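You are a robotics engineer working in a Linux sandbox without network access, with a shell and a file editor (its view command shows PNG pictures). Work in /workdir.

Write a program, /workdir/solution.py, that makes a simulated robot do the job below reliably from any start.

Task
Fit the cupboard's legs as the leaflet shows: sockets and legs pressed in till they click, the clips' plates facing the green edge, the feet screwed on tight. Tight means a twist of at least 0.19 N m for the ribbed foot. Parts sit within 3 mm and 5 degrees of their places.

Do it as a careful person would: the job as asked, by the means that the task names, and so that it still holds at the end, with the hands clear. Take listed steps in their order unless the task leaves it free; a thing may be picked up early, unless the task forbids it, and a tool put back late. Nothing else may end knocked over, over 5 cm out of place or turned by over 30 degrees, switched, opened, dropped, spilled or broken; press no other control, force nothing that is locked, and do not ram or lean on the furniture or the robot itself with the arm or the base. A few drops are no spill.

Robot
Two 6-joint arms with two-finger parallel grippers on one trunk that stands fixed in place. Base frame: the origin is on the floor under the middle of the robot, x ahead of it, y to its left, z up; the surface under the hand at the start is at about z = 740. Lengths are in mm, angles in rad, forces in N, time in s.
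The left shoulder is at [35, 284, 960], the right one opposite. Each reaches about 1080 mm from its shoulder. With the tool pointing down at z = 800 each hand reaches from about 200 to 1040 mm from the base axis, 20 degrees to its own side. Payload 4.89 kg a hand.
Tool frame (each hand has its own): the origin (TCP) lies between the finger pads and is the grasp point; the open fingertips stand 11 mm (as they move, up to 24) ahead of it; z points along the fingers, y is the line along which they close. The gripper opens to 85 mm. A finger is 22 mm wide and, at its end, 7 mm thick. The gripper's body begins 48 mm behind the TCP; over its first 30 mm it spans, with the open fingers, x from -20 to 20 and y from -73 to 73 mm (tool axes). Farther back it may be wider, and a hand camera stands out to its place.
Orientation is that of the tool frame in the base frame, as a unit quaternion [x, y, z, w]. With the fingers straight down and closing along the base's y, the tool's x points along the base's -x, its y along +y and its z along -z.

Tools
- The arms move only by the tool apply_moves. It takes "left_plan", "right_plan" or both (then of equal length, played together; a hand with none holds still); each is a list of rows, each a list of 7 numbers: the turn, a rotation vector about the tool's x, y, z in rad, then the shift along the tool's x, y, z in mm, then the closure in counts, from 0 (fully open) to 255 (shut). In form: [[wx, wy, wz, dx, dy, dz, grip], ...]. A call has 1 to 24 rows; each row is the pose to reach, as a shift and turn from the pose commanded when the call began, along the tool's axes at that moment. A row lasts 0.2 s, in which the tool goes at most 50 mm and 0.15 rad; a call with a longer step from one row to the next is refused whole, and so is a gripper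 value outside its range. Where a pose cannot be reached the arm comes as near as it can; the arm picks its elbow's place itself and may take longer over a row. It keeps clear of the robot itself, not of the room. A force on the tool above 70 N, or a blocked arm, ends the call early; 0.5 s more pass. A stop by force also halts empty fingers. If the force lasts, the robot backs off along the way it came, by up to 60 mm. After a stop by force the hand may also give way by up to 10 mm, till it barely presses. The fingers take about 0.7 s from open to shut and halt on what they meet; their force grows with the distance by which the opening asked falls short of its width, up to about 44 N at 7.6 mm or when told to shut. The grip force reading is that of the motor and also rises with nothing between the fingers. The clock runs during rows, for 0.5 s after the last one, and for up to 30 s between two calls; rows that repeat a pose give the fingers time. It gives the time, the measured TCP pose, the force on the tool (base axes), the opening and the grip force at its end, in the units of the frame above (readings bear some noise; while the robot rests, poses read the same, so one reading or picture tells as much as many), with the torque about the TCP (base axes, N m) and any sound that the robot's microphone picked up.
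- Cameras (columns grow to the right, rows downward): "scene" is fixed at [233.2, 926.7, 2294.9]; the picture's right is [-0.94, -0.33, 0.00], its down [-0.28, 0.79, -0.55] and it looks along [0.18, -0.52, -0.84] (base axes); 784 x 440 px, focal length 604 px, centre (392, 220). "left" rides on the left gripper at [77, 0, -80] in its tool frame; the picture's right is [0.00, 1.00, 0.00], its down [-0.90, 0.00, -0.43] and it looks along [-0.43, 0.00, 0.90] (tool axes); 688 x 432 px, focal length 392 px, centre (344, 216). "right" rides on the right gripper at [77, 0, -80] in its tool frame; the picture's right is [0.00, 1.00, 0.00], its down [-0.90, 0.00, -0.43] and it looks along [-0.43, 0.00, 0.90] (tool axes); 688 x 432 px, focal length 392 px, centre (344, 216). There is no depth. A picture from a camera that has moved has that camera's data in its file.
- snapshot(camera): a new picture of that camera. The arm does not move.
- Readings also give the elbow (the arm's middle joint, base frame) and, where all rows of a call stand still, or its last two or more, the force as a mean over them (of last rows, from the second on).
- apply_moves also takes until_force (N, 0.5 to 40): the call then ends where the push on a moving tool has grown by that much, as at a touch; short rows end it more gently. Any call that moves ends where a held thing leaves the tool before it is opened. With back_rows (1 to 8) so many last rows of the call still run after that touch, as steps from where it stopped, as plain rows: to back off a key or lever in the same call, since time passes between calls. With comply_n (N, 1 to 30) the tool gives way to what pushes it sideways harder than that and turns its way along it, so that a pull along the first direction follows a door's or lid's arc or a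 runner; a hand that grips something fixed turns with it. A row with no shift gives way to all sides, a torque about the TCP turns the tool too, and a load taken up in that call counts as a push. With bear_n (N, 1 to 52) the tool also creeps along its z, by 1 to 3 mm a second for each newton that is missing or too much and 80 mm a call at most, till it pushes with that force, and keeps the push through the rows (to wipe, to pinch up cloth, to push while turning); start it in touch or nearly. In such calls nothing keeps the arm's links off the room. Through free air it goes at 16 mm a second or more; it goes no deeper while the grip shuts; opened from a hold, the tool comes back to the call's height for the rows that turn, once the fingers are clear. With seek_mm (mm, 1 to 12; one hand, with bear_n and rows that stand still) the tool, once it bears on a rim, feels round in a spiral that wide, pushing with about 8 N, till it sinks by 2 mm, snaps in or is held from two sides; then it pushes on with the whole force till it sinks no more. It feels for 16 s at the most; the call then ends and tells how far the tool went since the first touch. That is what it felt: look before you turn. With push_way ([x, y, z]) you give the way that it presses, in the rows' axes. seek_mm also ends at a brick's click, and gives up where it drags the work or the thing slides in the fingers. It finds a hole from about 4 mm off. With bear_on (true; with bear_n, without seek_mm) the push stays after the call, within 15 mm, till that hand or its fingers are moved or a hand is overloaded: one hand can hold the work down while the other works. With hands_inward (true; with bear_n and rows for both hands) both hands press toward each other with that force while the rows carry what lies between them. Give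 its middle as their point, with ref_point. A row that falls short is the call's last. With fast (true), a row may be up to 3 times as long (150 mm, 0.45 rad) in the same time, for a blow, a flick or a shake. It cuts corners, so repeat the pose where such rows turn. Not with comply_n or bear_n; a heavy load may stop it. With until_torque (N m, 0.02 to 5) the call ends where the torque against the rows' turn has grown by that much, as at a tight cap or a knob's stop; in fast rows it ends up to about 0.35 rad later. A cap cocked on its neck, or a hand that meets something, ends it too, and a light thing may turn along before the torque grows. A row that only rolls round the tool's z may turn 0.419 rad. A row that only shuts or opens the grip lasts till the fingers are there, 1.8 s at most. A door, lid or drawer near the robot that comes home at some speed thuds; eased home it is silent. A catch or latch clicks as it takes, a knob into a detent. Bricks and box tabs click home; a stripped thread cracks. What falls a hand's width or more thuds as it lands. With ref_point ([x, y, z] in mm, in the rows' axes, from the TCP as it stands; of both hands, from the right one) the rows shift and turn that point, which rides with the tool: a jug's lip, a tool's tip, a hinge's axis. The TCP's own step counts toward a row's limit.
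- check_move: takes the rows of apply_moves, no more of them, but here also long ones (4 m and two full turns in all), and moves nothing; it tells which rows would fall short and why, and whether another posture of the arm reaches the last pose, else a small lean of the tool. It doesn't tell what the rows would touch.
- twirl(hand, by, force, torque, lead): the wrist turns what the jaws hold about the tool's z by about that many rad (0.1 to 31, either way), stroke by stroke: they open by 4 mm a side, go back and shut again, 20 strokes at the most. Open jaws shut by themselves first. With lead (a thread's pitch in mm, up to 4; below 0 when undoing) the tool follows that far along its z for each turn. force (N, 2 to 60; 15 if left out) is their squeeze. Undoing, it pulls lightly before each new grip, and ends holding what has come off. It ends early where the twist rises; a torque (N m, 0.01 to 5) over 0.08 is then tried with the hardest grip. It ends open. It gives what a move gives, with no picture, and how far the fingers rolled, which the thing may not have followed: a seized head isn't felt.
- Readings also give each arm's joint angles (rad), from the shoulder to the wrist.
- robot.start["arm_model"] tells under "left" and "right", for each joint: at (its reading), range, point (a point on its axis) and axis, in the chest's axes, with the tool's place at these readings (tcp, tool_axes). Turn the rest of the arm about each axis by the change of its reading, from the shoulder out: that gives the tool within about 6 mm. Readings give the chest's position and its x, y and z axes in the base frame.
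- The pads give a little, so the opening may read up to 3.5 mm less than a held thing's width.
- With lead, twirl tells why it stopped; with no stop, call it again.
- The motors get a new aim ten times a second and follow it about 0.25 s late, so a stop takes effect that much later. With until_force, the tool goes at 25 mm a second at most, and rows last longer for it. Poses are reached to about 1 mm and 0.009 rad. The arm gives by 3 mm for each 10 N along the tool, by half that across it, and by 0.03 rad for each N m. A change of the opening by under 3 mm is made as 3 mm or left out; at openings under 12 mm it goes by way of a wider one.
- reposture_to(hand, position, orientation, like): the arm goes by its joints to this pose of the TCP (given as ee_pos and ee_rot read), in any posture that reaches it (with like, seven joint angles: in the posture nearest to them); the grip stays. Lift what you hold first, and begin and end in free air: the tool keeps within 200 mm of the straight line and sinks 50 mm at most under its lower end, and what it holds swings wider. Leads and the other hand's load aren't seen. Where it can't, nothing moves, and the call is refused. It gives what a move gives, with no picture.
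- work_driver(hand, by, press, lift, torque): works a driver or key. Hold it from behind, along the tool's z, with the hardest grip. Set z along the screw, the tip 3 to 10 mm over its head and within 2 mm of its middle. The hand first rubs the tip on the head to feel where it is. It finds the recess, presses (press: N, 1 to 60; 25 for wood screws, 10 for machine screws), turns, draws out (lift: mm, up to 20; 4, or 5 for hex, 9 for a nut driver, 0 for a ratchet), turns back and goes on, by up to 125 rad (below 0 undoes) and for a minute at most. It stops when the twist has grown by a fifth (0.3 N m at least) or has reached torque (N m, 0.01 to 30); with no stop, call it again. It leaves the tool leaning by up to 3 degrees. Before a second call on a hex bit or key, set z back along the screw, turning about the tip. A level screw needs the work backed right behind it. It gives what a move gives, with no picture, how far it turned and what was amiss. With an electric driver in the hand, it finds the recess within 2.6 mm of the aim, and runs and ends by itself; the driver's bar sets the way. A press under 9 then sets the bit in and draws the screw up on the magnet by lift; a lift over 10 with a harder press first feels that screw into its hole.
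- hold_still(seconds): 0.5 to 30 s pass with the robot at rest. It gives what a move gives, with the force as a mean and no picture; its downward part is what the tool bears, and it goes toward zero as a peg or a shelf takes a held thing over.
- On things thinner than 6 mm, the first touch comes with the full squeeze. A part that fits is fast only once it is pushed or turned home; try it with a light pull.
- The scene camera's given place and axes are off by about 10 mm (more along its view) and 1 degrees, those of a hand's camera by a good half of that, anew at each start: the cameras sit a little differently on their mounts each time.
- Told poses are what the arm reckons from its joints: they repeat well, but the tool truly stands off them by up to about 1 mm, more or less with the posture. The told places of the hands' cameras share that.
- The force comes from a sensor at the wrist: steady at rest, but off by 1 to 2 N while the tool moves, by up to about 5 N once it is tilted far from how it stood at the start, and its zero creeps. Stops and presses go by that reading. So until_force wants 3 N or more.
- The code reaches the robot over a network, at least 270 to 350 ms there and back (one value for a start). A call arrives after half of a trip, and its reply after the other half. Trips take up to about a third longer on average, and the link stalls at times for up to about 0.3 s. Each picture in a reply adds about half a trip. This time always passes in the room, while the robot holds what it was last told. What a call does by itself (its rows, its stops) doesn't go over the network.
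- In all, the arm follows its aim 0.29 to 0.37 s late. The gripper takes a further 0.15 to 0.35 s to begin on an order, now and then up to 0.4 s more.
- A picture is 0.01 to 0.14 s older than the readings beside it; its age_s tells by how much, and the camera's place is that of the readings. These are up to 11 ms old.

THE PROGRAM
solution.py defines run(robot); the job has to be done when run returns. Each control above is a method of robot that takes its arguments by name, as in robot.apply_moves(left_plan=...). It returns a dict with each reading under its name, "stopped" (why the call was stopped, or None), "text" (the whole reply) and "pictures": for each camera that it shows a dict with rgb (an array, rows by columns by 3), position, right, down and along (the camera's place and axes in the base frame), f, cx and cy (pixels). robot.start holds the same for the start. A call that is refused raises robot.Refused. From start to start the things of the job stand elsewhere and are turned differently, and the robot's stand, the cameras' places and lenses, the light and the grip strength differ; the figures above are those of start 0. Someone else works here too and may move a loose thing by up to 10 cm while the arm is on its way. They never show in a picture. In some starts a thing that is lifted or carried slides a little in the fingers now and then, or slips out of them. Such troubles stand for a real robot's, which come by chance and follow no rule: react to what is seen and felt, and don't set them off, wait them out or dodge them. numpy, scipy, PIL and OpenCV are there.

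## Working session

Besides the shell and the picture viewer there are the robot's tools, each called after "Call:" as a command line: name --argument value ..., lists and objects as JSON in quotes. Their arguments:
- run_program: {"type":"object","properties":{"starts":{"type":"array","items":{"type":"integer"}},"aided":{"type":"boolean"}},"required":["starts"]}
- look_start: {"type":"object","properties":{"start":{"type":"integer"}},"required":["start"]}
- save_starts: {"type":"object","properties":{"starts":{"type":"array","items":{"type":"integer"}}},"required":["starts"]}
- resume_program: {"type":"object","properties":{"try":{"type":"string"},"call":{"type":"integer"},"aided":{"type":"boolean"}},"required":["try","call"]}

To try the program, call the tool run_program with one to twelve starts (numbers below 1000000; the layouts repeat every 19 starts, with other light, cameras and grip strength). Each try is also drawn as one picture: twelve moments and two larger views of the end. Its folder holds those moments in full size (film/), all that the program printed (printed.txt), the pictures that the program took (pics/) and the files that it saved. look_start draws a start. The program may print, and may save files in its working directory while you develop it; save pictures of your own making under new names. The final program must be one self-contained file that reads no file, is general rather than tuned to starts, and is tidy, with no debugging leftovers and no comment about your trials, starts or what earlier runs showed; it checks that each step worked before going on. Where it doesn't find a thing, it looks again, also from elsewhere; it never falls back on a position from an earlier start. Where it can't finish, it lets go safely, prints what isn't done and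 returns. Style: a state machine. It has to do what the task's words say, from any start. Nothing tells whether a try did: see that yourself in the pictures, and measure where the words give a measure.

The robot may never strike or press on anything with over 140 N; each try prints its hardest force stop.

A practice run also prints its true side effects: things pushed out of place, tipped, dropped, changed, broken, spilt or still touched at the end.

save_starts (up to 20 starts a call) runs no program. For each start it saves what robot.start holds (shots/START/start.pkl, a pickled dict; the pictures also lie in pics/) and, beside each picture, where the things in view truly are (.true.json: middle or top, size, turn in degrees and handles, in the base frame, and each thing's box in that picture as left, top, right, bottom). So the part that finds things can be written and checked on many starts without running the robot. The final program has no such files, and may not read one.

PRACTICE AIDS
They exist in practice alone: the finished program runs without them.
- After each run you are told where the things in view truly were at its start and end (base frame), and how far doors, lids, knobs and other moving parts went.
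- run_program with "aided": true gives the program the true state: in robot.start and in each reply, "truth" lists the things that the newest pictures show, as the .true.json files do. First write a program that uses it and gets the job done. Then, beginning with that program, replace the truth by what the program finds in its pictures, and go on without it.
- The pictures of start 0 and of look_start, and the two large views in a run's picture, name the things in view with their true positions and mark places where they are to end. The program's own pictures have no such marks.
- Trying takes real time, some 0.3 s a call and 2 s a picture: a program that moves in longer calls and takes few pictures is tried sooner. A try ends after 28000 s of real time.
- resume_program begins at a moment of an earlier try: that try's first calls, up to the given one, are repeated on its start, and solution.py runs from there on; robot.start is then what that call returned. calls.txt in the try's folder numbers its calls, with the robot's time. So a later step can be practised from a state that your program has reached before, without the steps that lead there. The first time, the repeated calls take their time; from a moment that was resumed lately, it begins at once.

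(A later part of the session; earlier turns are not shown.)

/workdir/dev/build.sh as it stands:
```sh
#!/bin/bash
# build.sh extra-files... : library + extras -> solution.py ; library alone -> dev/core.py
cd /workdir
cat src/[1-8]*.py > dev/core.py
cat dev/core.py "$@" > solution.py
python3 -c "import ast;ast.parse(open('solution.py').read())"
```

```bash
cd /workdir && cat src/30_arm.py
```

```text
# ---------------------------------------------------------------------------------------- arms

OPEN = 85.0
ROW_SHIFT, CARRY_SHIFT, ROW_TURN = 40.0, 22.0, 0.14
LANDING_SHIFT = 11.0    # a load comes down slowly, since the fingers would strike it if it fell
ROLL_LIMIT = 2.96
CLEARANCE = 18.0        # kept from everything on the way
FAR = 40.0              # distances over this don't matter


class Setback(Exception):
    """A step did not go as it should."""


def line(start, goal, spin=0.0, shift=ROW_SHIFT):
    """Poses along a straight move, without its start; spin is how far it turns about the vertical."""
    rest = rotvec(rot(-EZ * spin) @ goal.R @ start.R.T)
    turn = np.hypot(np.linalg.norm(rest[:2]), spin + rest[2])
    count = int(max(np.linalg.norm(goal.p - start.p) / shift, turn / ROW_TURN)) + 1
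    return [Pose(rot(EZ * spin * s) @ rot(rest * s) @ start.R, start.p + s * (goal.p - start.p))
            for s in np.arange(1, count + 1) / count]


class Arm:
    """One arm: its reach, its moves and its camera."""

    def __init__(self, robot, side):
        self.robot, self.side = robot, side
        self.sign = 1 if side == "left" else -1
        model = robot.start["arm_model"][side]
        chest = Pose(np.array(robot.start["chest axes"]).T, robot.start["chest position"])
        point, axis = chest(model["point"]), np.array(model["axis"]) @ chest.R.T
        tcp, along = chest(model["tcp"]), chest.R @ model["tool_axes"][2]
        self.base = np.array([*point[0, :2], point[1, 2]])
        self.flange = (tcp - point[5]) @ along
        wrist = tcp - self.flange * along
        self.offset = (wrist - self.base) @ axis[1]
        self.knuckle = np.linalg.norm(wrist - point[5])
        self.upper, self.fore = (np.linalg.norm(np.cross(point[b] - point[a], axis[1])) for a, b in ((1, 3), (3, 4)))
        self.opening = OPEN
        self.reading = robot.start
        self.aim = self.pose
        told = self.pose.inv() @ told_camera(robot.start["pictures"][side])
        self.mount = self.told_mount = MOUNT @ Pose(p=EZ * MOUNT.inv()(told.p)[2])
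        self.level = None           # the height of the board's face as this arm reckons it
        self.clicked = False
        self.rest_pose = Pose(tool_axes(self.sign * 0.4), (450, self.sign * 570, 1080))
        self.hub = Pose(tool_axes(-self.sign * 0.3), (560, self.sign * 150, 1020))

    @property
    def pose(self):
        turn = Rotation.from_quat(self.reading[self.side + "_ee_rot"])
        return Pose(turn.as_matrix(), self.reading[self.side + "_ee_pos"])

    @property
    def gap(self):
        return self.reading[self.side + "_finger_gap"]

    @property
    def force(self):
        return np.array(self.reading[self.side + "_ft_force"])

    @property
    def twist(self):
        return self.reading[self.side + "_ft_torque"][2]

    def posture(self, poses):
        """For tool poses: the reach to spare, the wrist's roll and balls that fill the wrist and forearm."""
        R, p = np.array([pose.R for pose in poses]), np.array([pose.p for pose in poses])
        wrist = p - self.flange * R[:, :, 2]
        d = wrist - self.base
        azimuth = heading(d.T) - np.arcsin(self.offset / np.hypot(d[:, 0], d[:, 1]).clip(abs(self.offset)))
        out = np.c_[np.cos(azimuth), np.sin(azimuth), 0 * azimuth]
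        across = np.cross(EZ, out)
        link = unit(np.cross(R[:, :, 2], across))
        joint = wrist - self.knuckle * link - self.offset * across
        span = np.linalg.norm(joint - self.base, axis=1)
        spare = np.minimum(self.upper + self.fore - span, ((joint - self.base) * out).sum(1) - 200)
        roll = np.arctan2((np.cross(link, R[:, :, 0]) * R[:, :, 2]).sum(1), -(link * R[:, :, 0]).sum(1))
        chord = unit(joint - self.base)
        bend = np.arccos(((span ** 2 + self.fore ** 2 - self.upper ** 2) / (2 * span * self.fore)).clip(-1, 1))[:, None]
        forearm = np.sin(bend) * np.cross(chord, across) - np.cos(bend) * chord
        centres = [wrist - k * link for k in (55, 105)] + [joint + k * self.offset * across for k in (-0.15, 0.25, 0.6)]
        centres += [joint + k * forearm for k in (60, 120, 180, 240)]
        return spare, roll, np.concatenate([np.stack(centres, 1), np.full((len(p), len(centres), 1), 48)], 2)

    def reaches(self, poses):
        """Whether the arm can follow these poses one after the other."""
        spare, roll, _ = self.posture(poses)
        return spare.min() > 10 and np.abs(roll).max() < ROLL_LIMIT and (np.abs(np.diff(roll)) < 2).all()

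    def call(self, control, **arguments):
        try:
            self.reading = getattr(self.robot, control)(**arguments)
        except self.robot.Refused as refusal:
            raise Setback(f"the robot refused a move ({refusal})") from refusal
        self.clicked |= bool(re.search(r"heard:.*(snap|click)", self.reading["text"]))
        return self.reading

    def play(self, poses, opening=None, **options):
        """Send the poses as one call's rows; gives why the call was stopped, if it was."""
        self.opening = self.opening if opening is None else opening
        grip = float(np.clip(round(255 * (1 - self.opening / OPEN)), 0, 255))
        steps = [self.aim.inv() @ pose for pose in poses]
        rows = [[*rotvec(step.R).tolist(), *step.p.tolist(), grip] for step in steps]
        stopped = self.call("apply_moves", **{self.side + "_plan": rows}, **options)["stopped"]
        self.aim = self.pose if stopped else poses[-1]
        return stopped

    def follow(self, poses, opening=None):
        """Go through free air along the poses."""
        for first in range(0, len(poses), 24):
            stopped = self.play(poses[first:first + 24], opening)
            miss = self.aim.inv() @ self.pose
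            if stopped or np.linalg.norm(miss.p) > 4 or np.linalg.norm(rotvec(miss.R)) > 0.025:
                self.aim = self.pose
                raise Setback(f"the {self.side} arm did not get where it was sent ({stopped or 'it fell short'})")

    def draw_back(self, goal):
        """Leave a contact, which has bent the arm off its aim and whose end may stop the move."""
        for _ in range(2):
            stopped = self.play(line(self.aim, goal, shift=20))
            self.aim = self.pose
            if not stopped:
                return
        raise Setback(f"the {self.side} arm can't draw back ({stopped})")

    def lift(self, height):
        self.draw_back(self.aim.raised(height))

    def feel(self, goal, force):
        """Go slowly toward the goal till something is touched; gives whether it was."""
        step = max(3, np.linalg.norm(goal.p - self.aim.p) / 23)
        return bool(self.play(line(self.aim, goal, shift=step), until_force=force))

    def seek(self, force):
        """Feel in a small spiral for the opening that a held part has just missed, and push it in."""
        self.play([self.aim] * 2, bear_n=force, seek_mm=4, push_way=(self.aim.R.T @ -EZ).tolist())
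        self.aim = self.pose

    def set_fingers(self, opening):
        if opening != self.opening or abs(self.gap - opening) > 3:
            self.play([self.aim], opening)

    def twirl(self, by, lead):
        """Turn what stands between the fingers, lightly; gives whether the twist rose."""
        reading = self.call("twirl", hand=self.side, by=by, lead=lead, force=15, torque=0.07)
        self.aim, self.opening = self.pose, self.gap
        return bool(reading["stopped"])

    def roll_to(self, goal):
        """Turn about the vertical, the way round that the wrist allows."""
        now, then = self.posture([self.aim, goal])[1]
        self.follow(line(self.aim, goal, then - now))

    def look(self):
        """Take a picture; its camera pose also tells best where the tool stands."""
        picture = self.robot.snapshot(camera=self.side)["pictures"][self.side]
        view = View(picture, told_camera(picture) @ self.told_mount.inv(), self.mount, self.gap)
        miss = self.aim.inv() @ view.tool
        self.aim = self.aim @ Pose(rot(0.5 * rotvec(miss.R)), 0.5 * miss.p)
        return view

    def viewpoint(self, target, distance, yaw, pitch):
        """The tool pose that has the target in the middle of the picture."""
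        axes = tool_axes(yaw, pitch)
        return Pose(axes, target - axes @ self.mount(EZ * distance))


def placed(balls, poses):
    """Balls given in the tool's frame, at each of the tool's poses."""
    R, p = np.array([pose.R for pose in poses]), np.array([pose.p for pose in poses])
    centres = balls[:, :3] @ R.transpose(0, 2, 1) + p[:, None]
    return np.concatenate([centres, np.broadcast_to(balls[:, 3:], (*centres.shape[:2], 1))], 2)


def distance_to(shape, pose, balls):
    """For each row of balls, its least distance from a shape, as far as it is under FAR."""
    near = np.linalg.norm(balls[..., :3] - pose(shape.middle), axis=-1) - balls[..., 3] < shape.size + FAR
    distance = np.full(near.shape, FAR)
    if near.any():
        distance[near] = shape.distance(pose.inv()(balls[near, :3])) - balls[near, 3]
    return distance.min(-1)


class Space:
    """What stands in the arms' way, and routes around it."""

    def __init__(self, things, floor):
        self.things, self.floor = things, floor

    def gaps(self, arm, poses, opening, load=None):
        """For each pose, how far the arm and its load are from the table, the other arm's side and each thing."""
        own = hand_balls(opening)
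        if load is not None:
            own = np.vstack([own, np.c_[load, np.zeros(len(load))]])
        balls = np.concatenate([placed(own, poses), arm.posture(poses)[2]], 1)
        sides = [balls[..., 2] - self.floor, arm.sign * balls[..., 1] + 400]
        return np.array([(side - balls[..., 3]).min(1) for side in sides]
                        + [distance_to(shape, pose, balls) for shape, pose in self.things]).T.clip(None, FAR)

    def cost(self, arm, poses, openings, least=1.2):
        """How awkward each pose is for the arm; infinite where it can't be taken."""
        spare, roll, _ = arm.posture(poses)
        able = np.flatnonzero((spare > 14) & (np.abs(roll) < ROLL_LIMIT - 0.06))
        cost = np.full(len(poses), np.inf)
        if len(able):
            gaps = np.min([self.gaps(arm, [poses[k] for k in able], opening) for opening in openings], axis=0)
            crowding = ((1 - gaps / 20).clip(0) ** 2).sum(1)
            strain = (1 - spare[able] / 70).clip(0) ** 2 + 0.3 * (roll[able] / np.pi) ** 4
            cost[able] = np.where(gaps.min(1) > least, 2 * crowding + strain, np.inf)
        return cost

    def route(self, arm, goal, load=None):
        """Poses that take the tool up, across and down to the goal clear of everything, or None."""
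        ends = (arm.aim, goal)
        margins = np.minimum(self.gaps(arm, ends, arm.gap, load) - 1, CLEARANCE)
        turn = wrap(heading(goal.R[:, 1]) - heading(arm.aim.R[:, 1]))
        pace, landing = (ROW_SHIFT, CARRY_SHIFT) if load is None else (CARRY_SHIFT, LANDING_SHIFT)

        def clear(margin, *move):
            return (self.gaps(arm, line(*move, shift=15), arm.gap, load) >= margin).all()

        def tops(end, margin, height):
            """Poses at that height above one end, also drawn in toward the shoulder, that have a free way to it."""
            homeward = unit((arm.base - end.p) * (1, 1, 0))
            poses = [Pose(end.R, (*(end.p + back * homeward)[:2], height)) for back in range(0, 321, 80)]
            return [pose for pose in poses if arm.reaches(line(end, pose)) and clear(margin, end, pose)]

        for lift in (0, 25, 50, 80, 120, 170, 230):
            height = max(end.p[2] for end in ends) + lift
            for first, second in itertools.product(*(tops(end, margin, height) for end, margin in zip(ends, margins))):
                for spin in (turn, turn - np.copysign(2 * np.pi, turn)):
                    across = [first] + line(first, second, spin, pace)
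                    if arm.reaches(across) and clear(CLEARANCE, first, second, spin):
                        low = across if load is None else self.lowered(arm, across, load)
                        if clear(margins[0], arm.aim, low[0]) and clear(margins[1], goal, low[-1]):
                            across = low
                        return line(arm.aim, across[0]) + across[1:] + line(across[-1], goal, shift=landing)
        return None

    def lowered(self, arm, poses, load):
        """A level way for a load, brought down to just over what stands or may stand on the table."""
        space = Space(self.things, self.floor + 34)
        drops, sinking = np.zeros(len(poses)), np.ones(len(poses), bool)
        for drop in range(10, 200, 10):
            lower = [pose.raised(-drop) for pose in poses]
            sinking &= (space.gaps(arm, lower, arm.gap, load).min(1) > CLEARANCE + 4) & (arm.posture(lower)[0] > 10)
            drops[sinking] = drop
        steps = np.arange(len(poses))
        return [pose.raised(-(drops + CARRY_SHIFT * np.abs(steps - k)).min()) for k, pose in enumerate(poses)]
```

```bash
cd /workdir && bash dev/build.sh dev/trace.py dev/sabotage5.py && python -c "import ast;ast.parse(open('solution.py').read())" && tail -52 solution.py | head -30
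```

```text
    def next_rest(self): return self.target
def _tip(F,kind,r,awkward):
    b=F.bench
    for p in sorted(b.wanted(),key=lambda p:random.random()):
        if p.fallen: continue
        p=F.look_closely(F.arms[int(p.middle[1]<0)],p); p.__class__=Fake; p.target=RESTS[kind][r]
        global surface_under
        _su=surface_under; surface_under=lambda *a:_su(*a)-2.0
        _t=b.table; _c=Space.cost
        def cost(self,arm,poses,openings,least=None,**k):
            return _c(self,arm,[q.raised(3) for q in poses],openings,**({} if least is None else dict(least=least)),**k)
        Space.cost=cost
        try: ways=grasps(b,[F.arm],p)
        finally: surface_under=_su; Space.cost=_c
        if ways: break
        p.__class__=Part
    else: T('   ## cannot tip',kind); return None
    F.way=w=ways[0]; F.grasp(); sp=b.space(); best=None
    spots=free_spots(b,p); random.shuffle(spots); spots=[np.array([*p.middle[:2],b.table])]+spots
    for spot in spots[:8]:
        poses=[resting(kind,rot(EZ*y)@w.rest,spot,spot[2])@t for y in CIRCLE for t in TWINS[kind]]
        c=placing_cost(sp,F.arm,[q@F.held.inv() for q in poses],w.width,45)
        for k in np.argsort(c):
            if np.isfinite(c[k]):
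                hard=not grasps(b,F.arms,Part(kind,poses[k]))
                if best is None or hard==awkward and not best[1]: best=(poses[k],hard==awkward)
        if best and best[1]: break
    F.goal=Goal(None,best[0],0); F.go((best[0]@F.held.inv()).raised(45)); F.put_down()
    T('   ## TIPPED',kind,r,'awkward' if awkward and best[1] else '',best[0].p); return b.loose[-1]
_sg=stopover_grasp; _force=[0]
```

Call:
run_program --starts '[58,52]' --aided true

```text
start 58: the program ran to its end; ended at 448 s after 134 calls; force stops 0; side effects: none; picture: runs/042_start58/film.png
truly, at the start (base frame, mm): cupboard base middle [631.0, 50.0, 749.0], turned -90.0 degrees; orange plinth clip middle [759.0, 289.0, 750.0], turned 133.0 degrees; orange plinth clip middle [821.0, -125.0, 750.0], turned 144.0 degrees; leg socket middle [581.0, 349.0, 759.0], turned 39.0 degrees; grey leg middle [770.0, 389.0, 757.0], turned -167.0 degrees; ribbed foot middle [666.0, 293.0, 763.0], turned -91.0 degrees; leg socket middle [440.0, -267.0, 759.0], turned -174.0 degrees; grey leg middle [912.0, -235.0, 757.0], turned 75.0 degrees; ribbed foot middle [546.0, -245.0, 763.0], turned 164.0 degrees; leg socket middle [493.0, 296.0, 759.0], turned -87.0 degrees; grey leg middle [830.0, 239.0, 757.0], turned -96.0 degrees; ribbed foot middle [595.0, 458.0, 763.0], turned -169.0 degrees; leg socket middle [789.0, -211.0, 759.0], turned 171.0 degrees; grey leg middle [651.0, -282.0, 757.0], turned -109.0 degrees; ribbed foot middle [434.0, -82.0, 763.0], turned 39.0 degrees
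truly, at the end (base frame, mm): cupboard base middle [631.0, 50.0, 749.0], turned -90.0 degrees; orange plinth clip middle [645.0, 48.0, 768.0], turned -14.0 degrees; orange plinth clip middle [856.0, -140.0, 750.0], turned -165.0 degrees; leg socket middle [581.0, 349.0, 759.0], turned 39.0 degrees; grey leg middle [770.0, 389.0, 757.0], turned -167.0 degrees; ribbed foot middle [666.0, 293.0, 763.0], turned -91.0 degrees; leg socket middle [440.0, -267.0, 759.0], turned -174.0 degrees; grey leg middle [912.0, -235.0, 757.0], turned 75.0 degrees; ribbed foot middle [546.0, -245.0, 763.0], turned 164.0 degrees; leg socket middle [493.0, 296.0, 759.0], turned -87.0 degrees; grey leg middle [830.0, 239.0, 757.0], turned -96.0 degrees; ribbed foot middle [595.0, 458.0, 763.0], turned -169.0 degrees; leg socket middle [789.0, -211.0, 759.0], turned 171.0 degrees; grey leg middle [651.0, -282.0, 757.0], turned -109.0 degrees; ribbed foot middle [434.0, -82.0, 763.0], turned 39.0 degrees
RESULT clip 1 0 steps 6 moved 2 ok  | truth orange plinth clip [644.0, 49.0, 768.0] yaw -15.0 tilt 180
RESULT clip 1 0 steps 6 moved 2 ok  | truth orange plinth clip [645.0, 48.0, 768.0] yaw -14.0 tilt 180
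RESULT clip 1 1 steps 11 moved 1 ok  | truth orange plinth clip [856.0, -140.0, 750.0] yaw -165.0 tilt 0

start 52: the program ran to its end; ended at 450 s after 134 calls; force stops 0; side effects: none; picture: runs/042_start52/film.png
truly, at the start (base frame, mm): cupboard base middle [731.0, 0.0, 749.0], turned -90.0 degrees; orange plinth clip middle [729.0, 366.0, 750.0], turned -56.0 degrees; orange plinth clip middle [800.0, -377.0, 750.0], turned 67.0 degrees; leg socket middle [636.0, 333.0, 759.0], turned 15.0 degrees; grey leg middle [582.0, 447.0, 757.0], turned -172.0 degrees; ribbed foot middle [841.0, 263.0, 763.0], turned 96.0 degrees; leg socket middle [636.0, -255.0, 759.0], turned -106.0 degrees; grey leg middle [666.0, -348.0, 757.0], turned 179.0 degrees; ribbed foot middle [881.0, -249.0, 763.0], turned -52.0 degrees; leg socket middle [834.0, 388.0, 759.0], turned -8.0 degrees; grey leg middle [935.0, 236.0, 757.0], turned 112.0 degrees; ribbed foot middle [710.0, 226.0, 763.0], turned -2.0 degrees; leg socket middle [546.0, -248.0, 759.0], turned -173.0 degrees; grey leg middle [674.0, -431.0, 757.0], turned 160.0 degrees; ribbed foot middle [534.0, -425.0, 763.0], turned -73.0 degrees
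truly, at the end (base frame, mm): cupboard base middle [731.0, 0.0, 749.0], turned -90.0 degrees; orange plinth clip middle [799.0, 1.0, 768.0], turned -76.0 degrees; orange plinth clip middle [687.0, -1.0, 768.0], turned 29.0 degrees; leg socket middle [636.0, 333.0, 759.0], turned 15.0 degrees; grey leg middle [582.0, 447.0, 757.0], turned -172.0 degrees; ribbed foot middle [841.0, 263.0, 763.0], turned 96.0 degrees; leg socket middle [636.0, -255.0, 759.0], turned -106.0 degrees; grey leg middle [666.0, -348.0, 757.0], turned 179.0 degrees; ribbed foot middle [881.0, -249.0, 763.0], turned -52.0 degrees; leg socket middle [834.0, 388.0, 759.0], turned -8.0 degrees; grey leg middle [935.0, 236.0, 757.0], turned 112.0 degrees; ribbed foot middle [710.0, 226.0, 763.0], turned -2.0 degrees; leg socket middle [546.0, -248.0, 759.0], turned -173.0 degrees; grey leg middle [674.0, -431.0, 757.0], turned 160.0 degrees; ribbed foot middle [534.0, -425.0, 763.0], turned -73.0 degrees
RESULT clip 1 0 steps 6 moved 0 ok  | truth orange plinth clip [687.0, -1.0, 768.0] yaw 29.0 tilt 0
RESULT clip 1 0 steps 6 moved 2 ok  | truth orange plinth clip [799.0, -1.0, 768.0] yaw 104.0 tilt 180
RESULT clip 1 1 steps 11 moved 2 ok  | truth orange plinth clip [799.0, 1.0, 768.0] yaw -76.0 tilt 0
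```

```bash
cd /workdir && bash dev/build.sh && md5sum solution.py tmp/final_v4.py && grep -h "##" runs/042_start5*/trace.txt | cut -c1-220
```

```text
eabcaaace705d08190522a8abb8fcbac  solution.py
eabcaaace705d08190522a8abb8fcbac  tmp/final_v4.py
   ## TIPPED clip 1  [ 809.  -369.3  761.3]
   ## gap 54.7 width 54.8 righting tilt 90  | truth orange plinth clip [801.0, -378.0, 762.0] yaw 165.0 tilt 90
   ## TIPPED clip 1  [737.7 357.5 761.6]
   ## gap 55.1 width 54.8 righting tilt 90  | truth orange plinth clip [730.0, 365.0, 762.0] yaw 15.0 tilt 90
   ## TIPPED clip 1  [ 776.1 -341.8  761.3]
   ## gap 54.7 width 54.8 as it lies tilt 90  | truth orange plinth clip [783.0, -349.0, 762.0] yaw 15.0 tilt 90
   ## gap 55.1 width 54.8 righting tilt 90  | truth orange plinth clip [798.0, -1.0, 780.0] yaw 105.0 tilt 90
   ## TIPPED clip 1  [752.4 279.9 762.2]
   ## gap 54.7 width 54.8 righting tilt 90  | truth orange plinth clip [759.0, 289.0, 762.0] yaw 0.0 tilt 90
   ## TIPPED clip 1  [633.5 102.5 780.2]
   ## gap 55.1 width 54.8 righting tilt 90  | truth orange plinth clip [642.0, 96.0, 780.0] yaw 17.0 tilt 90
   ## TIPPED clip 1  [ 823.8 -113.3  761.4]
   ## gap 55.1 width 54.8 as it lies tilt 90  | truth orange plinth clip [820.0, -126.0, 762.0] yaw 135.0 tilt 90
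   ## gap 55.1 width 54.8 righting tilt 90  | truth orange plinth clip [855.0, -140.0, 762.0] yaw 106.0 tilt 90
```

Call:
run_program --starts '[60,61,62,63,64]'

```text
start 60: the program ran to its end; ended at 1530 s after 431 calls; force stops 0; side effects: none; picture: runs/043_start60/film.png
truly, at the start (base frame, mm): cupboard base middle [681.0, 50.0, 749.0], turned -90.0 degrees; orange plinth clip middle [749.0, 310.0, 750.0], turned -38.0 degrees; orange plinth clip middle [541.0, -233.0, 750.0], turned 87.0 degrees; leg socket middle [492.0, 136.0, 759.0], turned 88.0 degrees; grey leg middle [705.0, 449.0, 757.0], turned 43.0 degrees; ribbed foot middle [850.0, 392.0, 763.0], turned 166.0 degrees; leg socket middle [491.0, -113.0, 759.0], turned 98.0 degrees; grey leg middle [994.0, -176.0, 757.0], turned 87.0 degrees; ribbed foot middle [792.0, -324.0, 763.0], turned 42.0 degrees; leg socket middle [593.0, 410.0, 759.0], turned 163.0 degrees; grey leg middle [880.0, 95.0, 757.0], turned -104.0 degrees; ribbed foot middle [512.0, 306.0, 763.0], turned 159.0 degrees; leg socket middle [560.0, -404.0, 759.0], turned 63.0 degrees; grey leg middle [660.0, -251.0, 757.0], turned -52.0 degrees; ribbed foot middle [697.0, -356.0, 763.0], turned -103.0 degrees
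truly, at the end (base frame, mm): cupboard base middle [680.0, 50.0, 749.0], turned -90.0 degrees; orange plinth clip middle [604.0, 181.0, 796.0], turned -91.0 degrees; orange plinth clip middle [605.0, -79.0, 796.0], turned -90.0 degrees; leg socket middle [611.0, 181.0, 767.0], turned 90.0 degrees; grey leg middle [772.0, 180.0, 818.0], turned 164.0 degrees; ribbed foot middle [772.0, 180.0, 868.0], turned 177.0 degrees; leg socket middle [611.0, -80.0, 767.0], turned 90.0 degrees; grey leg middle [611.0, 181.0, 818.0], turned -34.0 degrees; ribbed foot middle [771.0, -80.0, 867.0], turned 84.0 degrees; leg socket middle [771.0, 180.0, 767.0], turned 180.0 degrees; grey leg middle [771.0, -80.0, 818.0], turned -166.0 degrees; ribbed foot middle [611.0, 181.0, 867.0], turned 168.0 degrees; leg socket middle [771.0, -80.0, 767.0], turned 90.0 degrees; grey leg middle [611.0, -80.0, 818.0], turned -174.0 degrees; ribbed foot middle [611.0, -80.0, 867.0], turned -67.0 degrees
all parts are fitted

start 61: the program ran to its end; ended at 1405 s after 392 calls; force stops 0; side effects: none; picture: runs/043_start61/film.png
truly, at the start (base frame, mm): cupboard base middle [681.0, 0.0, 749.0], turned -90.0 degrees; orange plinth clip middle [606.0, 315.0, 750.0], turned 132.0 degrees; orange plinth clip middle [848.0, -259.0, 750.0], turned -55.0 degrees; leg socket middle [487.0, 283.0, 759.0], turned 167.0 degrees; grey leg middle [874.0, 120.0, 757.0], turned 54.0 degrees; ribbed foot middle [1025.0, 289.0, 763.0], turned -76.0 degrees; leg socket middle [543.0, -240.0, 759.0], turned -129.0 degrees; grey leg middle [659.0, -307.0, 757.0], turned -41.0 degrees; ribbed foot middle [637.0, -464.0, 763.0], turned -126.0 degrees; leg socket middle [567.0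, 420.0, 759.0], turned 6.0 degrees; grey leg middle [813.0, 419.0, 757.0], turned -167.0 degrees; ribbed foot middle [706.0, 269.0, 763.0], turned -89.0 degrees; leg socket middle [534.0, -476.0, 759.0], turned 168.0 degrees; grey leg middle [785.0, -364.0, 757.0], turned -56.0 degrees; ribbed foot middle [502.0, -337.0, 763.0], turned 49.0 degrees
truly, at the end (base frame, mm): cupboard base middle [679.0, 0.0, 749.0], turned -90.0 degrees; orange plinth clip middle [604.0, 129.0, 796.0], turned -90.0 degrees; orange plinth clip middle [604.0, -130.0, 796.0], turned -90.0 degrees; leg socket middle [610.0, 130.0, 767.0], turned 180.0 degrees; grey leg middle [611.0, 129.0, 818.0], turned 176.0 degrees; ribbed foot middle [611.0, 129.0, 868.0], turned -65.0 degrees; leg socket middle [770.0, -131.0, 767.0], turned -90.0 degrees; grey leg middle [610.0, -130.0, 818.0], turned -165.0 degrees; ribbed foot middle [770.0, -131.0, 867.0], turned -105.0 degrees; leg socket middle [770.0, 129.0, 766.0], turned 0.0 degrees; grey leg middle [770.0, 129.0, 818.0], turned 60.0 degrees; ribbed foot middle [770.0, 129.0, 867.0], turned -78.0 degrees; leg socket middle [610.0, -130.0, 767.0], turned 180.0 degrees; grey leg middle [770.0, -131.0, 818.0], turned -165.0 degrees; ribbed foot middle [610.0, -130.0, 867.0], turned 87.0 degrees
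all parts are fitted

start 62: the program ran to its end; ended at 1542 s after 422 calls; force stops 0; side effects: none; picture: runs/043_start62/film.png
truly, at the start (base frame, mm): cupboard base middle [599.0, 1.0, 749.0], turned -92.0 degrees; orange plinth clip middle [662.0, 271.0, 750.0], turned -117.0 degrees; orange plinth clip middle [767.0, -292.0, 750.0], turned 35.0 degrees; leg socket middle [734.0, 377.0, 759.0], turned 178.0 degrees; grey leg middle [626.0, 397.0, 757.0], turned -11.0 degrees; ribbed foot middle [527.0, 483.0, 763.0], turned 158.0 degrees; leg socket middle [628.0, -322.0, 759.0], turned -35.0 degrees; grey leg middle [798.0, -424.0, 757.0], turned -43.0 degrees; ribbed foot middle [937.0, -233.0, 763.0], turned -162.0 degrees; leg socket middle [466.0, 382.0, 759.0], turned -8.0 degrees; grey leg middle [878.0, 375.0, 757.0], turned -166.0 degrees; ribbed foot middle [575.0, 276.0, 763.0], turned -89.0 degrees; leg socket middle [520.0, -427.0, 759.0], turned 81.0 degrees; grey leg middle [811.0, 73.0, 757.0], turned 87.0 degrees; ribbed foot middle [493.0, -327.0, 763.0], turned 43.0 degrees; leaflet middle [995.0, 86.0, 873.0], turned -85.0 degrees
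truly, at the end (base frame, mm): cupboard base middle [595.0, -8.0, 749.0], turned -92.0 degrees; orange plinth clip middle [524.0, 125.0, 796.0], turned -92.0 degrees; orange plinth clip middle [514.0, -135.0, 796.0], turned -91.0 degrees; leg socket middle [690.0, 119.0, 767.0], turned 178.0 degrees; grey leg middle [530.0, 124.0, 818.0], turned 163.0 degrees; ribbed foot middle [530.0, 124.0, 867.0], turned 105.0 degrees; leg socket middle [681.0, -141.0, 767.0], turned -2.0 degrees; grey leg middle [522.0, -135.0, 818.0], turned -180.0 degrees; ribbed foot middle [522.0, -135.0, 867.0], turned -123.0 degrees; leg socket middle [530.0, 124.0, 767.0], turned -2.0 degrees; grey leg middle [681.0, -141.0, 818.0], turned 58.0 degrees; ribbed foot middle [690.0, 119.0, 867.0], turned -95.0 degrees; leg socket middle [522.0, -135.0, 766.0], turned 88.0 degrees; grey leg middle [690.0, 119.0, 818.0], turned 163.0 degrees; ribbed foot middle [681.0, -141.0, 867.0], turned 50.0 degrees
all parts are fitted

start 63: the program ran to its end; ended at 1508 s after 417 calls; force stops 0; side effects: none; picture: runs/043_start63/film.png
truly, at the start (base frame, mm): cupboard base middle [681.0, -50.0, 749.0], turned -90.0 degrees; orange plinth clip middle [480.0, 132.0, 750.0], turned 135.0 degrees; orange plinth clip middle [661.0, -287.0, 750.0], turned 121.0 degrees; leg socket middle [781.0, 329.0, 759.0], turned -25.0 degrees; grey leg middle [835.0, 206.0, 757.0], turned -79.0 degrees; ribbed foot middle [577.0, 421.0, 763.0], turned -88.0 degrees; leg socket middle [490.0, -183.0, 759.0], turned -78.0 degrees; grey leg middle [778.0, -352.0, 757.0], turned -115.0 degrees; ribbed foot middle [480.0, -273.0, 763.0], turned -16.0 degrees; leg socket middle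 [580.0, 270.0, 759.0], turned 6.0 degrees; grey leg middle [890.0, 289.0, 757.0], turned -98.0 degrees; ribbed foot middle [624.0, 179.0, 763.0], turned 6.0 degrees; leg socket middle [573.0, -344.0, 759.0], turned 73.0 degrees; grey leg middle [928.0, -355.0, 757.0], turned 137.0 degrees; ribbed foot middle [569.0, -442.0, 763.0], turned -157.0 degrees
truly, at the end (base frame, mm): cupboard base middle [679.0, -51.0, 749.0], turned -90.0 degrees; orange plinth clip middle [605.0, 79.0, 796.0], turned -90.0 degrees; orange plinth clip middle [604.0, -182.0, 796.0], turned -89.0 degrees; leg socket middle [610.0, 79.0, 766.0], turned -90.0 degrees; grey leg middle [610.0, -181.0, 818.0], turned -175.0 degrees; ribbed foot middle [770.0, 78.0, 867.0], turned -122.0 degrees; leg socket middle [610.0, -181.0, 766.0], turned -90.0 degrees; grey leg middle [770.0, -181.0, 818.0], turned -165.0 degrees; ribbed foot middle [610.0, -181.0, 867.0], turned -8.0 degrees; leg socket middle [770.0, 79.0, 767.0], turned 0.0 degrees; grey leg middle [610.0, 79.0, 818.0], turned 165.0 degrees; ribbed foot middle [610.0, 79.0, 867.0], turned 2.0 degrees; leg socket middle [770.0, -181.0, 766.0], turned 90.0 degrees; grey leg middle [770.0, 79.0, 818.0], turned -150.0 degrees; ribbed foot middle [770.0, -181.0, 867.0], turned -132.0 degrees
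carry: the right arm did not get where it was sent (stopped in row 1 (right hand): the held thing left the tool; the commanded pose is now the measured one)
all parts are fitted

start 64: the program ran to its end; ended at 1445 s after 422 calls; force stops 1, the hardest at 70 N; side effects: none; picture: runs/043_start64/film.png
truly, at the start (base frame, mm): cupboard base middle [643.0, -41.0, 749.0], turned -89.0 degrees; orange plinth clip middle [824.0, 214.0, 750.0], turned -7.0 degrees; orange plinth clip middle [811.0, -322.0, 750.0], turned -64.0 degrees; leg socket middle [580.0, 198.0, 759.0], turned -108.0 degrees; grey leg middle [650.0, 346.0, 757.0], turned 124.0 degrees; ribbed foot middle [438.0, 19.0, 763.0], turned -91.0 degrees; leg socket middle [498.0, -310.0, 759.0], turned 75.0 degrees; grey leg middle [674.0, -504.0, 757.0], turned -128.0 degrees; ribbed foot middle [592.0, -291.0, 763.0], turned -104.0 degrees; leg socket middle [532.0, 292.0, 759.0], turned 147.0 degrees; grey leg middle [838.0, 81.0, 757.0], turned -84.0 degrees; ribbed foot middle [430.0, 135.0, 763.0], turned -72.0 degrees; leg socket middle [565.0, -399.0, 759.0], turned -12.0 degrees; grey leg middle [850.0, -458.0, 757.0], turned 89.0 degrees; ribbed foot middle [696.0, -343.0, 763.0], turned -119.0 degrees
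truly, at the end (base frame, mm): cupboard base middle [642.0, -42.0, 749.0], turned -89.0 degrees; orange plinth clip middle [565.0, 87.0, 796.0], turned -89.0 degrees; orange plinth clip middle [568.0, -173.0, 796.0], turned -91.0 degrees; leg socket middle [731.0, 89.0, 767.0], turned -89.0 degrees; grey leg middle [571.0, 87.0, 818.0], turned 165.0 degrees; ribbed foot middle [571.0, 88.0, 867.0], turned -81.0 degrees; leg socket middle [734.0, -171.0, 767.0], turned 91.0 degrees; grey leg middle [734.0, -171.0, 818.0], turned -162.0 degrees; ribbed foot middle [574.0, -173.0, 867.0], turned -93.0 degrees; leg socket middle [571.0, 87.0, 767.0], turned 91.0 degrees; grey leg middle [731.0, 89.0, 818.0], turned -155.0 degrees; ribbed foot middle [731.0, 88.0, 868.0], turned -93.0 degrees; leg socket middle [574.0, -173.0, 767.0], turned 1.0 degrees; grey leg middle [574.0, -173.0, 818.0], turned -161.0 degrees; ribbed foot middle [734.0, -171.0, 867.0], turned -107.0 degrees
all parts are fitted
```

Call:
run_program --starts '[65,66,67,68,69]'

```text
start 65: the program ran to its end; ended at 1590 s after 456 calls; force stops 0; side effects: none; picture: runs/044_start65/film.png
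truly, at the start (base frame, mm): cupboard base middle [731.0, 0.0, 749.0], turned -90.0 degrees; orange plinth clip middle [958.0, 281.0, 750.0], turned -79.0 degrees; orange plinth clip middle [708.0, -278.0, 750.0], turned -44.0 degrees; leg socket middle [640.0, 255.0, 759.0], turned -103.0 degrees; grey leg middle [719.0, 424.0, 757.0], turned 126.0 degrees; ribbed foot middle [814.0, 308.0, 763.0], turned -14.0 degrees; leg socket middle [536.0, 14.0, 759.0], turned 120.0 degrees; grey leg middle [913.0, -122.0, 757.0], turned 95.0 degrees; ribbed foot middle [641.0, -419.0, 763.0], turned 69.0 degrees; leg socket middle [936.0, 381.0, 759.0], turned -30.0 degrees; grey leg middle [853.0, 222.0, 757.0], turned -15.0 degrees; ribbed foot middle [560.0, 363.0, 763.0], turned -54.0 degrees; leg socket middle [905.0, -253.0, 759.0], turned -152.0 degrees; grey leg middle [847.0, -415.0, 757.0], turned 80.0 degrees; ribbed foot middle [1018.0, -289.0, 763.0], turned -35.0 degrees
truly, at the end (base frame, mm): cupboard base middle [727.0, 6.0, 749.0], turned -90.0 degrees; orange plinth clip middle [653.0, 137.0, 796.0], turned -91.0 degrees; orange plinth clip middle [651.0, -123.0, 796.0], turned -90.0 degrees; leg socket middle [819.0, 136.0, 767.0], turned -90.0 degrees; grey leg middle [819.0, 136.0, 818.0], turned 173.0 degrees; ribbed foot middle [819.0, 136.0, 867.0], turned -5.0 degrees; leg socket middle [659.0, 137.0, 767.0], turned 90.0 degrees; grey leg middle [659.0, 137.0, 818.0], turned -144.0 degrees; ribbed foot middle [817.0, -125.0, 867.0], turned 87.0 degrees; leg socket middle [657.0, -123.0, 767.0], turned -90.0 degrees; grey leg middle [657.0, -123.0, 818.0], turned -175.0 degrees; ribbed foot middle [659.0, 137.0, 867.0], turned -45.0 degrees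; leg socket middle [817.0, -124.0, 767.0], turned 180.0 degrees; grey leg middle [817.0, -124.0, 818.0], turned -165.0 degrees; ribbed foot middle [657.0, -123.0, 867.0], turned -12.0 degrees
all parts are fitted

start 66: the program ran to its end; ended at 1382 s after 394 calls; force stops 0; side effects: none; picture: runs/044_start66/film.png
truly, at the start (base frame, mm): cupboard base middle [731.0, -100.0, 749.0], turned -90.0 degrees; orange plinth clip middle [622.0, 138.0, 750.0], turned -34.0 degrees; orange plinth clip middle [636.0, -391.0, 750.0], turned 150.0 degrees; leg socket middle [637.0, 350.0, 759.0], turned 137.0 degrees; grey leg middle [727.0, 191.0, 757.0], turned -108.0 degrees; ribbed foot middle [1001.0, 274.0, 763.0], turned -46.0 degrees; leg socket middle [725.0, -456.0, 759.0], turned -91.0 degrees; grey leg middle [581.0, -511.0, 757.0], turned -11.0 degrees; ribbed foot middle [538.0, -277.0, 763.0], turned -100.0 degrees; leg socket middle [531.0, -50.0, 759.0], turned -126.0 degrees; grey leg middle [918.0, 24.0, 757.0], turned -85.0 degrees; ribbed foot middle [531.0, 98.0, 763.0], turned 94.0 degrees; leg socket middle [764.0, -376.0, 759.0], turned -85.0 degrees; grey leg middle [923.0, -116.0, 757.0], turned -118.0 degrees; ribbed foot middle [955.0, -348.0, 763.0], turned -156.0 degrees
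truly, at the end (base frame, mm): cupboard base middle [730.0, -100.0, 749.0], turned -90.0 degrees; orange plinth clip middle [655.0, 29.0, 796.0], turned -89.0 degrees; orange plinth clip middle [656.0, -231.0, 796.0], turned -90.0 degrees; leg socket middle [821.0, 30.0, 767.0], turned 90.0 degrees; grey leg middle [821.0, 30.0, 818.0], turned 167.0 degrees; ribbed foot middle [662.0, -231.0, 868.0], turned -65.0 degrees; leg socket middle [662.0, -230.0, 767.0], turned -90.0 degrees; grey leg middle [821.0, -230.0, 818.0], turned 180.0 degrees; ribbed foot middle [821.0, 30.0, 867.0], turned -90.0 degrees; leg socket middle [661.0, 29.0, 767.0], turned -90.0 degrees; grey leg middle [661.0, 29.0, 818.0], turned -162.0 degrees; ribbed foot middle [661.0, 29.0, 867.0], turned 87.0 degrees; leg socket middle [821.0, -230.0, 767.0], turned -90.0 degrees; grey leg middle [662.0, -231.0, 818.0], turned -167.0 degrees; ribbed foot middle [821.0, -230.0, 867.0], turned -146.0 degrees
all parts are fitted

start 67: the program ran to its end; ended at 1534 s after 432 calls; force stops 0; side effects: none; picture: runs/044_start67/film.png
truly, at the start (base frame, mm): cupboard base middle [618.0, -21.0, 749.0], turned -90.0 degrees; orange plinth clip middle [543.0, 350.0, 750.0], turned 44.0 degrees; orange plinth clip middle [779.0, -271.0, 750.0], turned -122.0 degrees; leg socket middle [778.0, 303.0, 759.0], turned -67.0 degrees; grey leg middle [745.0, 456.0, 757.0], turned 38.0 degrees; ribbed foot middle [535.0, 260.0, 763.0], turned 73.0 degrees; leg socket middle [503.0, -251.0, 759.0], turned -97.0 degrees; grey leg middle [506.0, -338.0, 757.0], turned -178.0 degrees; ribbed foot middle [737.0, -432.0, 763.0], turned 82.0 degrees; leg socket middle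 [816.0, 125.0, 759.0], turned -87.0 degrees; grey leg middle [632.0, 262.0, 757.0], turned 93.0 degrees; ribbed foot middle [954.0, 258.0, 763.0], turned -70.0 degrees; leg socket middle [616.0, -401.0, 759.0], turned 125.0 degrees; grey leg middle [889.0, -329.0, 757.0], turned 45.0 degrees; ribbed foot middle [619.0, -267.0, 763.0], turned -111.0 degrees
truly, at the end (base frame, mm): cupboard base middle [618.0, -21.0, 749.0], turned -91.0 degrees; orange plinth clip middle [544.0, 110.0, 796.0], turned -92.0 degrees; orange plinth clip middle [541.0, -149.0, 796.0], turned -92.0 degrees; leg socket middle [550.0, 110.0, 767.0], turned -91.0 degrees; grey leg middle [550.0, 110.0, 818.0], turned 164.0 degrees; ribbed foot middle [710.0, 109.0, 867.0], turned 80.0 degrees; leg socket middle [708.0, -151.0, 767.0], turned 179.0 degrees; grey leg middle [548.0, -150.0, 818.0], turned 46.0 degrees; ribbed foot middle [548.0, -150.0, 867.0], turned 135.0 degrees; leg socket middle [710.0, 109.0, 766.0], turned -91.0 degrees; grey leg middle [710.0, 109.0, 818.0], turned 165.0 degrees; ribbed foot middle [550.0, 110.0, 867.0], turned -76.0 degrees; leg socket middle [548.0, -150.0, 767.0], turned 179.0 degrees; grey leg middle [708.0, -152.0, 818.0], turned -155.0 degrees; ribbed foot middle [708.0, -152.0, 868.0], turned -104.0 degrees
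all parts are fitted

start 68: the program ran to its end; ended at 1493 s after 411 calls; force stops 0; side effects: none; picture: runs/044_start68/film.png
truly, at the start (base frame, mm): cupboard base middle [681.0, 50.0, 749.0], turned -90.0 degrees; orange plinth clip middle [547.0, 288.0, 750.0], turned 58.0 degrees; orange plinth clip middle [629.0, -217.0, 750.0], turned 76.0 degrees; leg socket middle [563.0, 468.0, 759.0], turned -134.0 degrees; grey leg middle [671.0, 294.0, 757.0], turned -8.0 degrees; ribbed foot middle [938.0, 381.0, 763.0], turned -99.0 degrees; leg socket middle [573.0, -425.0, 759.0], turned 26.0 degrees; grey leg middle [877.0, 77.0, 757.0], turned 101.0 degrees; ribbed foot middle [726.0, -351.0, 763.0], turned -45.0 degrees; leg socket middle [717.0, 375.0, 759.0], turned 75.0 degrees; grey leg middle [867.0, 265.0, 757.0], turned -103.0 degrees; ribbed foot middle [826.0, 438.0, 763.0], turned -95.0 degrees; leg socket middle [592.0, -321.0, 759.0], turned -63.0 degrees; grey leg middle [746.0, -207.0, 757.0], turned -88.0 degrees; ribbed foot middle [904.0, -330.0, 763.0], turned -126.0 degrees
truly, at the end (base frame, mm): cupboard base middle [680.0, 51.0, 749.0], turned -90.0 degrees; orange plinth clip middle [605.0, 181.0, 796.0], turned -90.0 degrees; orange plinth clip middle [606.0, -79.0, 797.0], turned -90.0 degrees; leg socket middle [611.0, 181.0, 767.0], turned -180.0 degrees; grey leg middle [611.0, 181.0, 818.0], turned 165.0 degrees; ribbed foot middle [611.0, 181.0, 867.0], turned -106.0 degrees; leg socket middle [611.0, -79.0, 767.0], turned 90.0 degrees; grey leg middle [771.0, -79.0, 818.0], turned 150.0 degrees; ribbed foot middle [612.0, -79.0, 868.0], turned -6.0 degrees; leg socket middle [771.0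, 181.0, 767.0], turned 90.0 degrees; grey leg middle [771.0, 181.0, 818.0], turned 165.0 degrees; ribbed foot middle [771.0, 181.0, 867.0], turned -100.0 degrees; leg socket middle [771.0, -79.0, 766.0], turned 0.0 degrees; grey leg middle [612.0, -79.0, 819.0], turned -166.0 degrees; ribbed foot middle [771.0, -79.0, 867.0], turned -88.0 degrees
all parts are fitted

start 69: the program ran to its end; ended at 1452 s after 411 calls; force stops 0; side effects: none; picture: runs/044_start69/film.png
truly, at the start (base frame, mm): cupboard base middle [706.0, 13.0, 749.0], turned -90.0 degrees; orange plinth clip middle [659.0, 474.0, 750.0], turned 163.0 degrees; orange plinth clip middle [611.0, -346.0, 750.0], turned 36.0 degrees; leg socket middle [497.0, 53.0, 759.0], turned 29.0 degrees; grey leg middle [805.0, 281.0, 757.0], turned -138.0 degrees; ribbed foot middle [655.0, 376.0, 763.0], turned -82.0 degrees; leg socket middle [1024.0, -341.0, 759.0], turned -119.0 degrees; grey leg middle [719.0, -262.0, 757.0], turned 34.0 degrees; ribbed foot middle [842.0, -244.0, 763.0], turned -56.0 degrees; leg socket middle [589.0, 267.0, 759.0], turned 88.0 degrees; grey leg middle [947.0, 271.0, 757.0], turned -117.0 degrees; ribbed foot middle [763.0, 448.0, 763.0], turned 149.0 degrees; leg socket middle [531.0, -254.0, 759.0], turned 69.0 degrees; grey leg middle [941.0, -358.0, 757.0], turned -55.0 degrees; ribbed foot middle [545.0, -449.0, 763.0], turned 90.0 degrees
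truly, at the end (base frame, mm): cupboard base middle [704.0, 14.0, 749.0], turned -90.0 degrees; orange plinth clip middle [628.0, 143.0, 796.0], turned -92.0 degrees; orange plinth clip middle [629.0, -117.0, 796.0], turned -89.0 degrees; leg socket middle [634.0, 143.0, 767.0], turned 0.0 degrees; grey leg middle [794.0, 144.0, 818.0], turned 166.0 degrees; ribbed foot middle [794.0, 144.0, 867.0], turned -89.0 degrees; leg socket middle [635.0, -117.0, 767.0], turned -90.0 degrees; grey leg middle [795.0, -116.0, 818.0], turned -165.0 degrees; ribbed foot middle [794.0, -116.0, 868.0], turned -46.0 degrees; leg socket middle [794.0, 144.0, 767.0], turned 90.0 degrees; grey leg middle [634.0, 143.0, 818.0], turned 150.0 degrees; ribbed foot middle [634.0, 143.0, 867.0], turned 146.0 degrees; leg socket middle [795.0, -116.0, 767.0], turned 90.0 degrees; grey leg middle [635.0, -117.0, 818.0], turned 161.0 degrees; ribbed foot middle [635.0, -117.0, 867.0], turned 146.0 degrees
all parts are fitted
```

```bash
cd /workdir; ls runs/043_start64 | head; grep -n -i -B3 -A3 "stop" runs/043_start64/calls.txt | grep -i -v "until" | cut -c1-220 | head -30; head -5 runs/043_start64/calls.txt | cut -c1-250
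```

```text
calls.txt
film
film.png
pics
printed.txt
solution.py
1 3.2 s apply_moves
2 5.9 s apply_moves
3 6.2 s snapshot
4 9.4 s apply_moves
5 9.7 s snapshot
```

View /workdir/runs/043_start64/film.png

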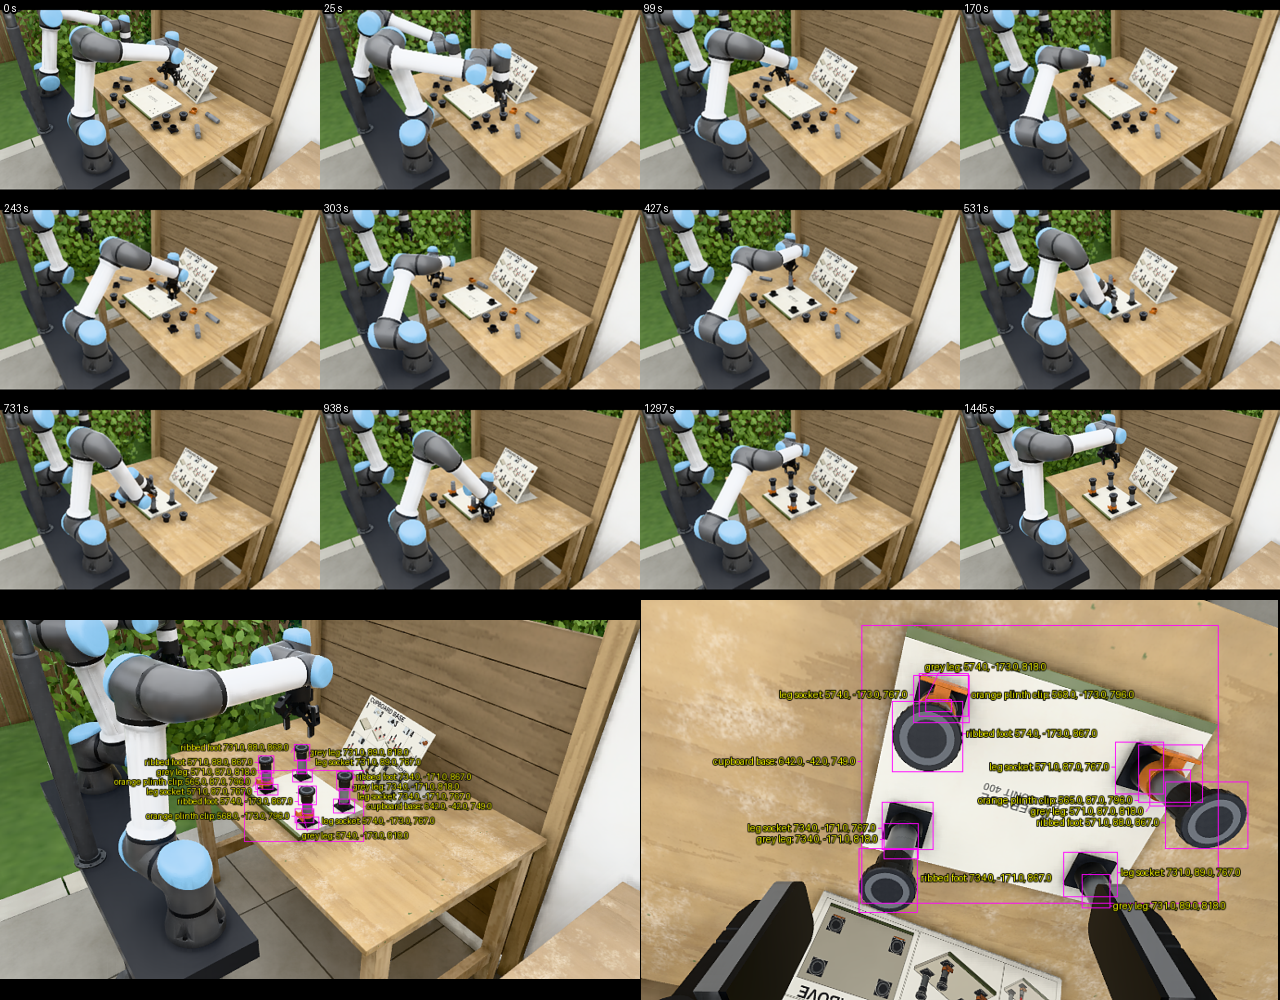

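```bash
cd /workdir && grep -v -E "^[0-9]+ [0-9.]+ s (apply_moves|snapshot|twirl)$" runs/043_start64/calls.txt | head -30; ls runs/043_start64/film runs/043_start64/pics | head -40; cat runs/043_start6[0-4]/printed.txt runs/044_start6*/printed.txt; md5sum solution.py runs/044_start69/solution.py
```

```text
runs/043_start64/film:
00_0s.png
01_25s.png
02_99s.png
03_170s.png
04_243s.png
05_303s.png
06_427s.png
07_531s.png
08_731s.png
09_938s.png
10_1297s.png
11_1445s.png

runs/043_start64/pics:
000_left.json
000_left.png
000_right.json
000_right.png
000_scene.json
000_scene.png
004_left.json
004_left.png
006_left.json
006_left.png
009_left.json
009_left.png
011_left.json
011_left.png
014_left.json
014_left.png
016_left.json
016_left.png
019_left.json
019_left.png
022_left.json
022_left.png
024_left.json
024_left.png
030_right.json
all parts are fitted
all parts are fitted
all parts are fitted
carry: the right arm did not get where it was sent (stopped in row 1 (right hand): the held thing left the tool; the commanded pose is now the measured one)
all parts are fitted
all parts are fitted
all parts are fitted
all parts are fitted
all parts are fitted
all parts are fitted
all parts are fitted
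eabcaaace705d08190522a8abb8fcbac  solution.py
eabcaaace705d08190522a8abb8fcbac  runs/044_start69/solution.py
```

```bash
cd /workdir && bash dev/build.sh dev/trace.py && wc -l solution.py
```

```text
2069 solution.py
```

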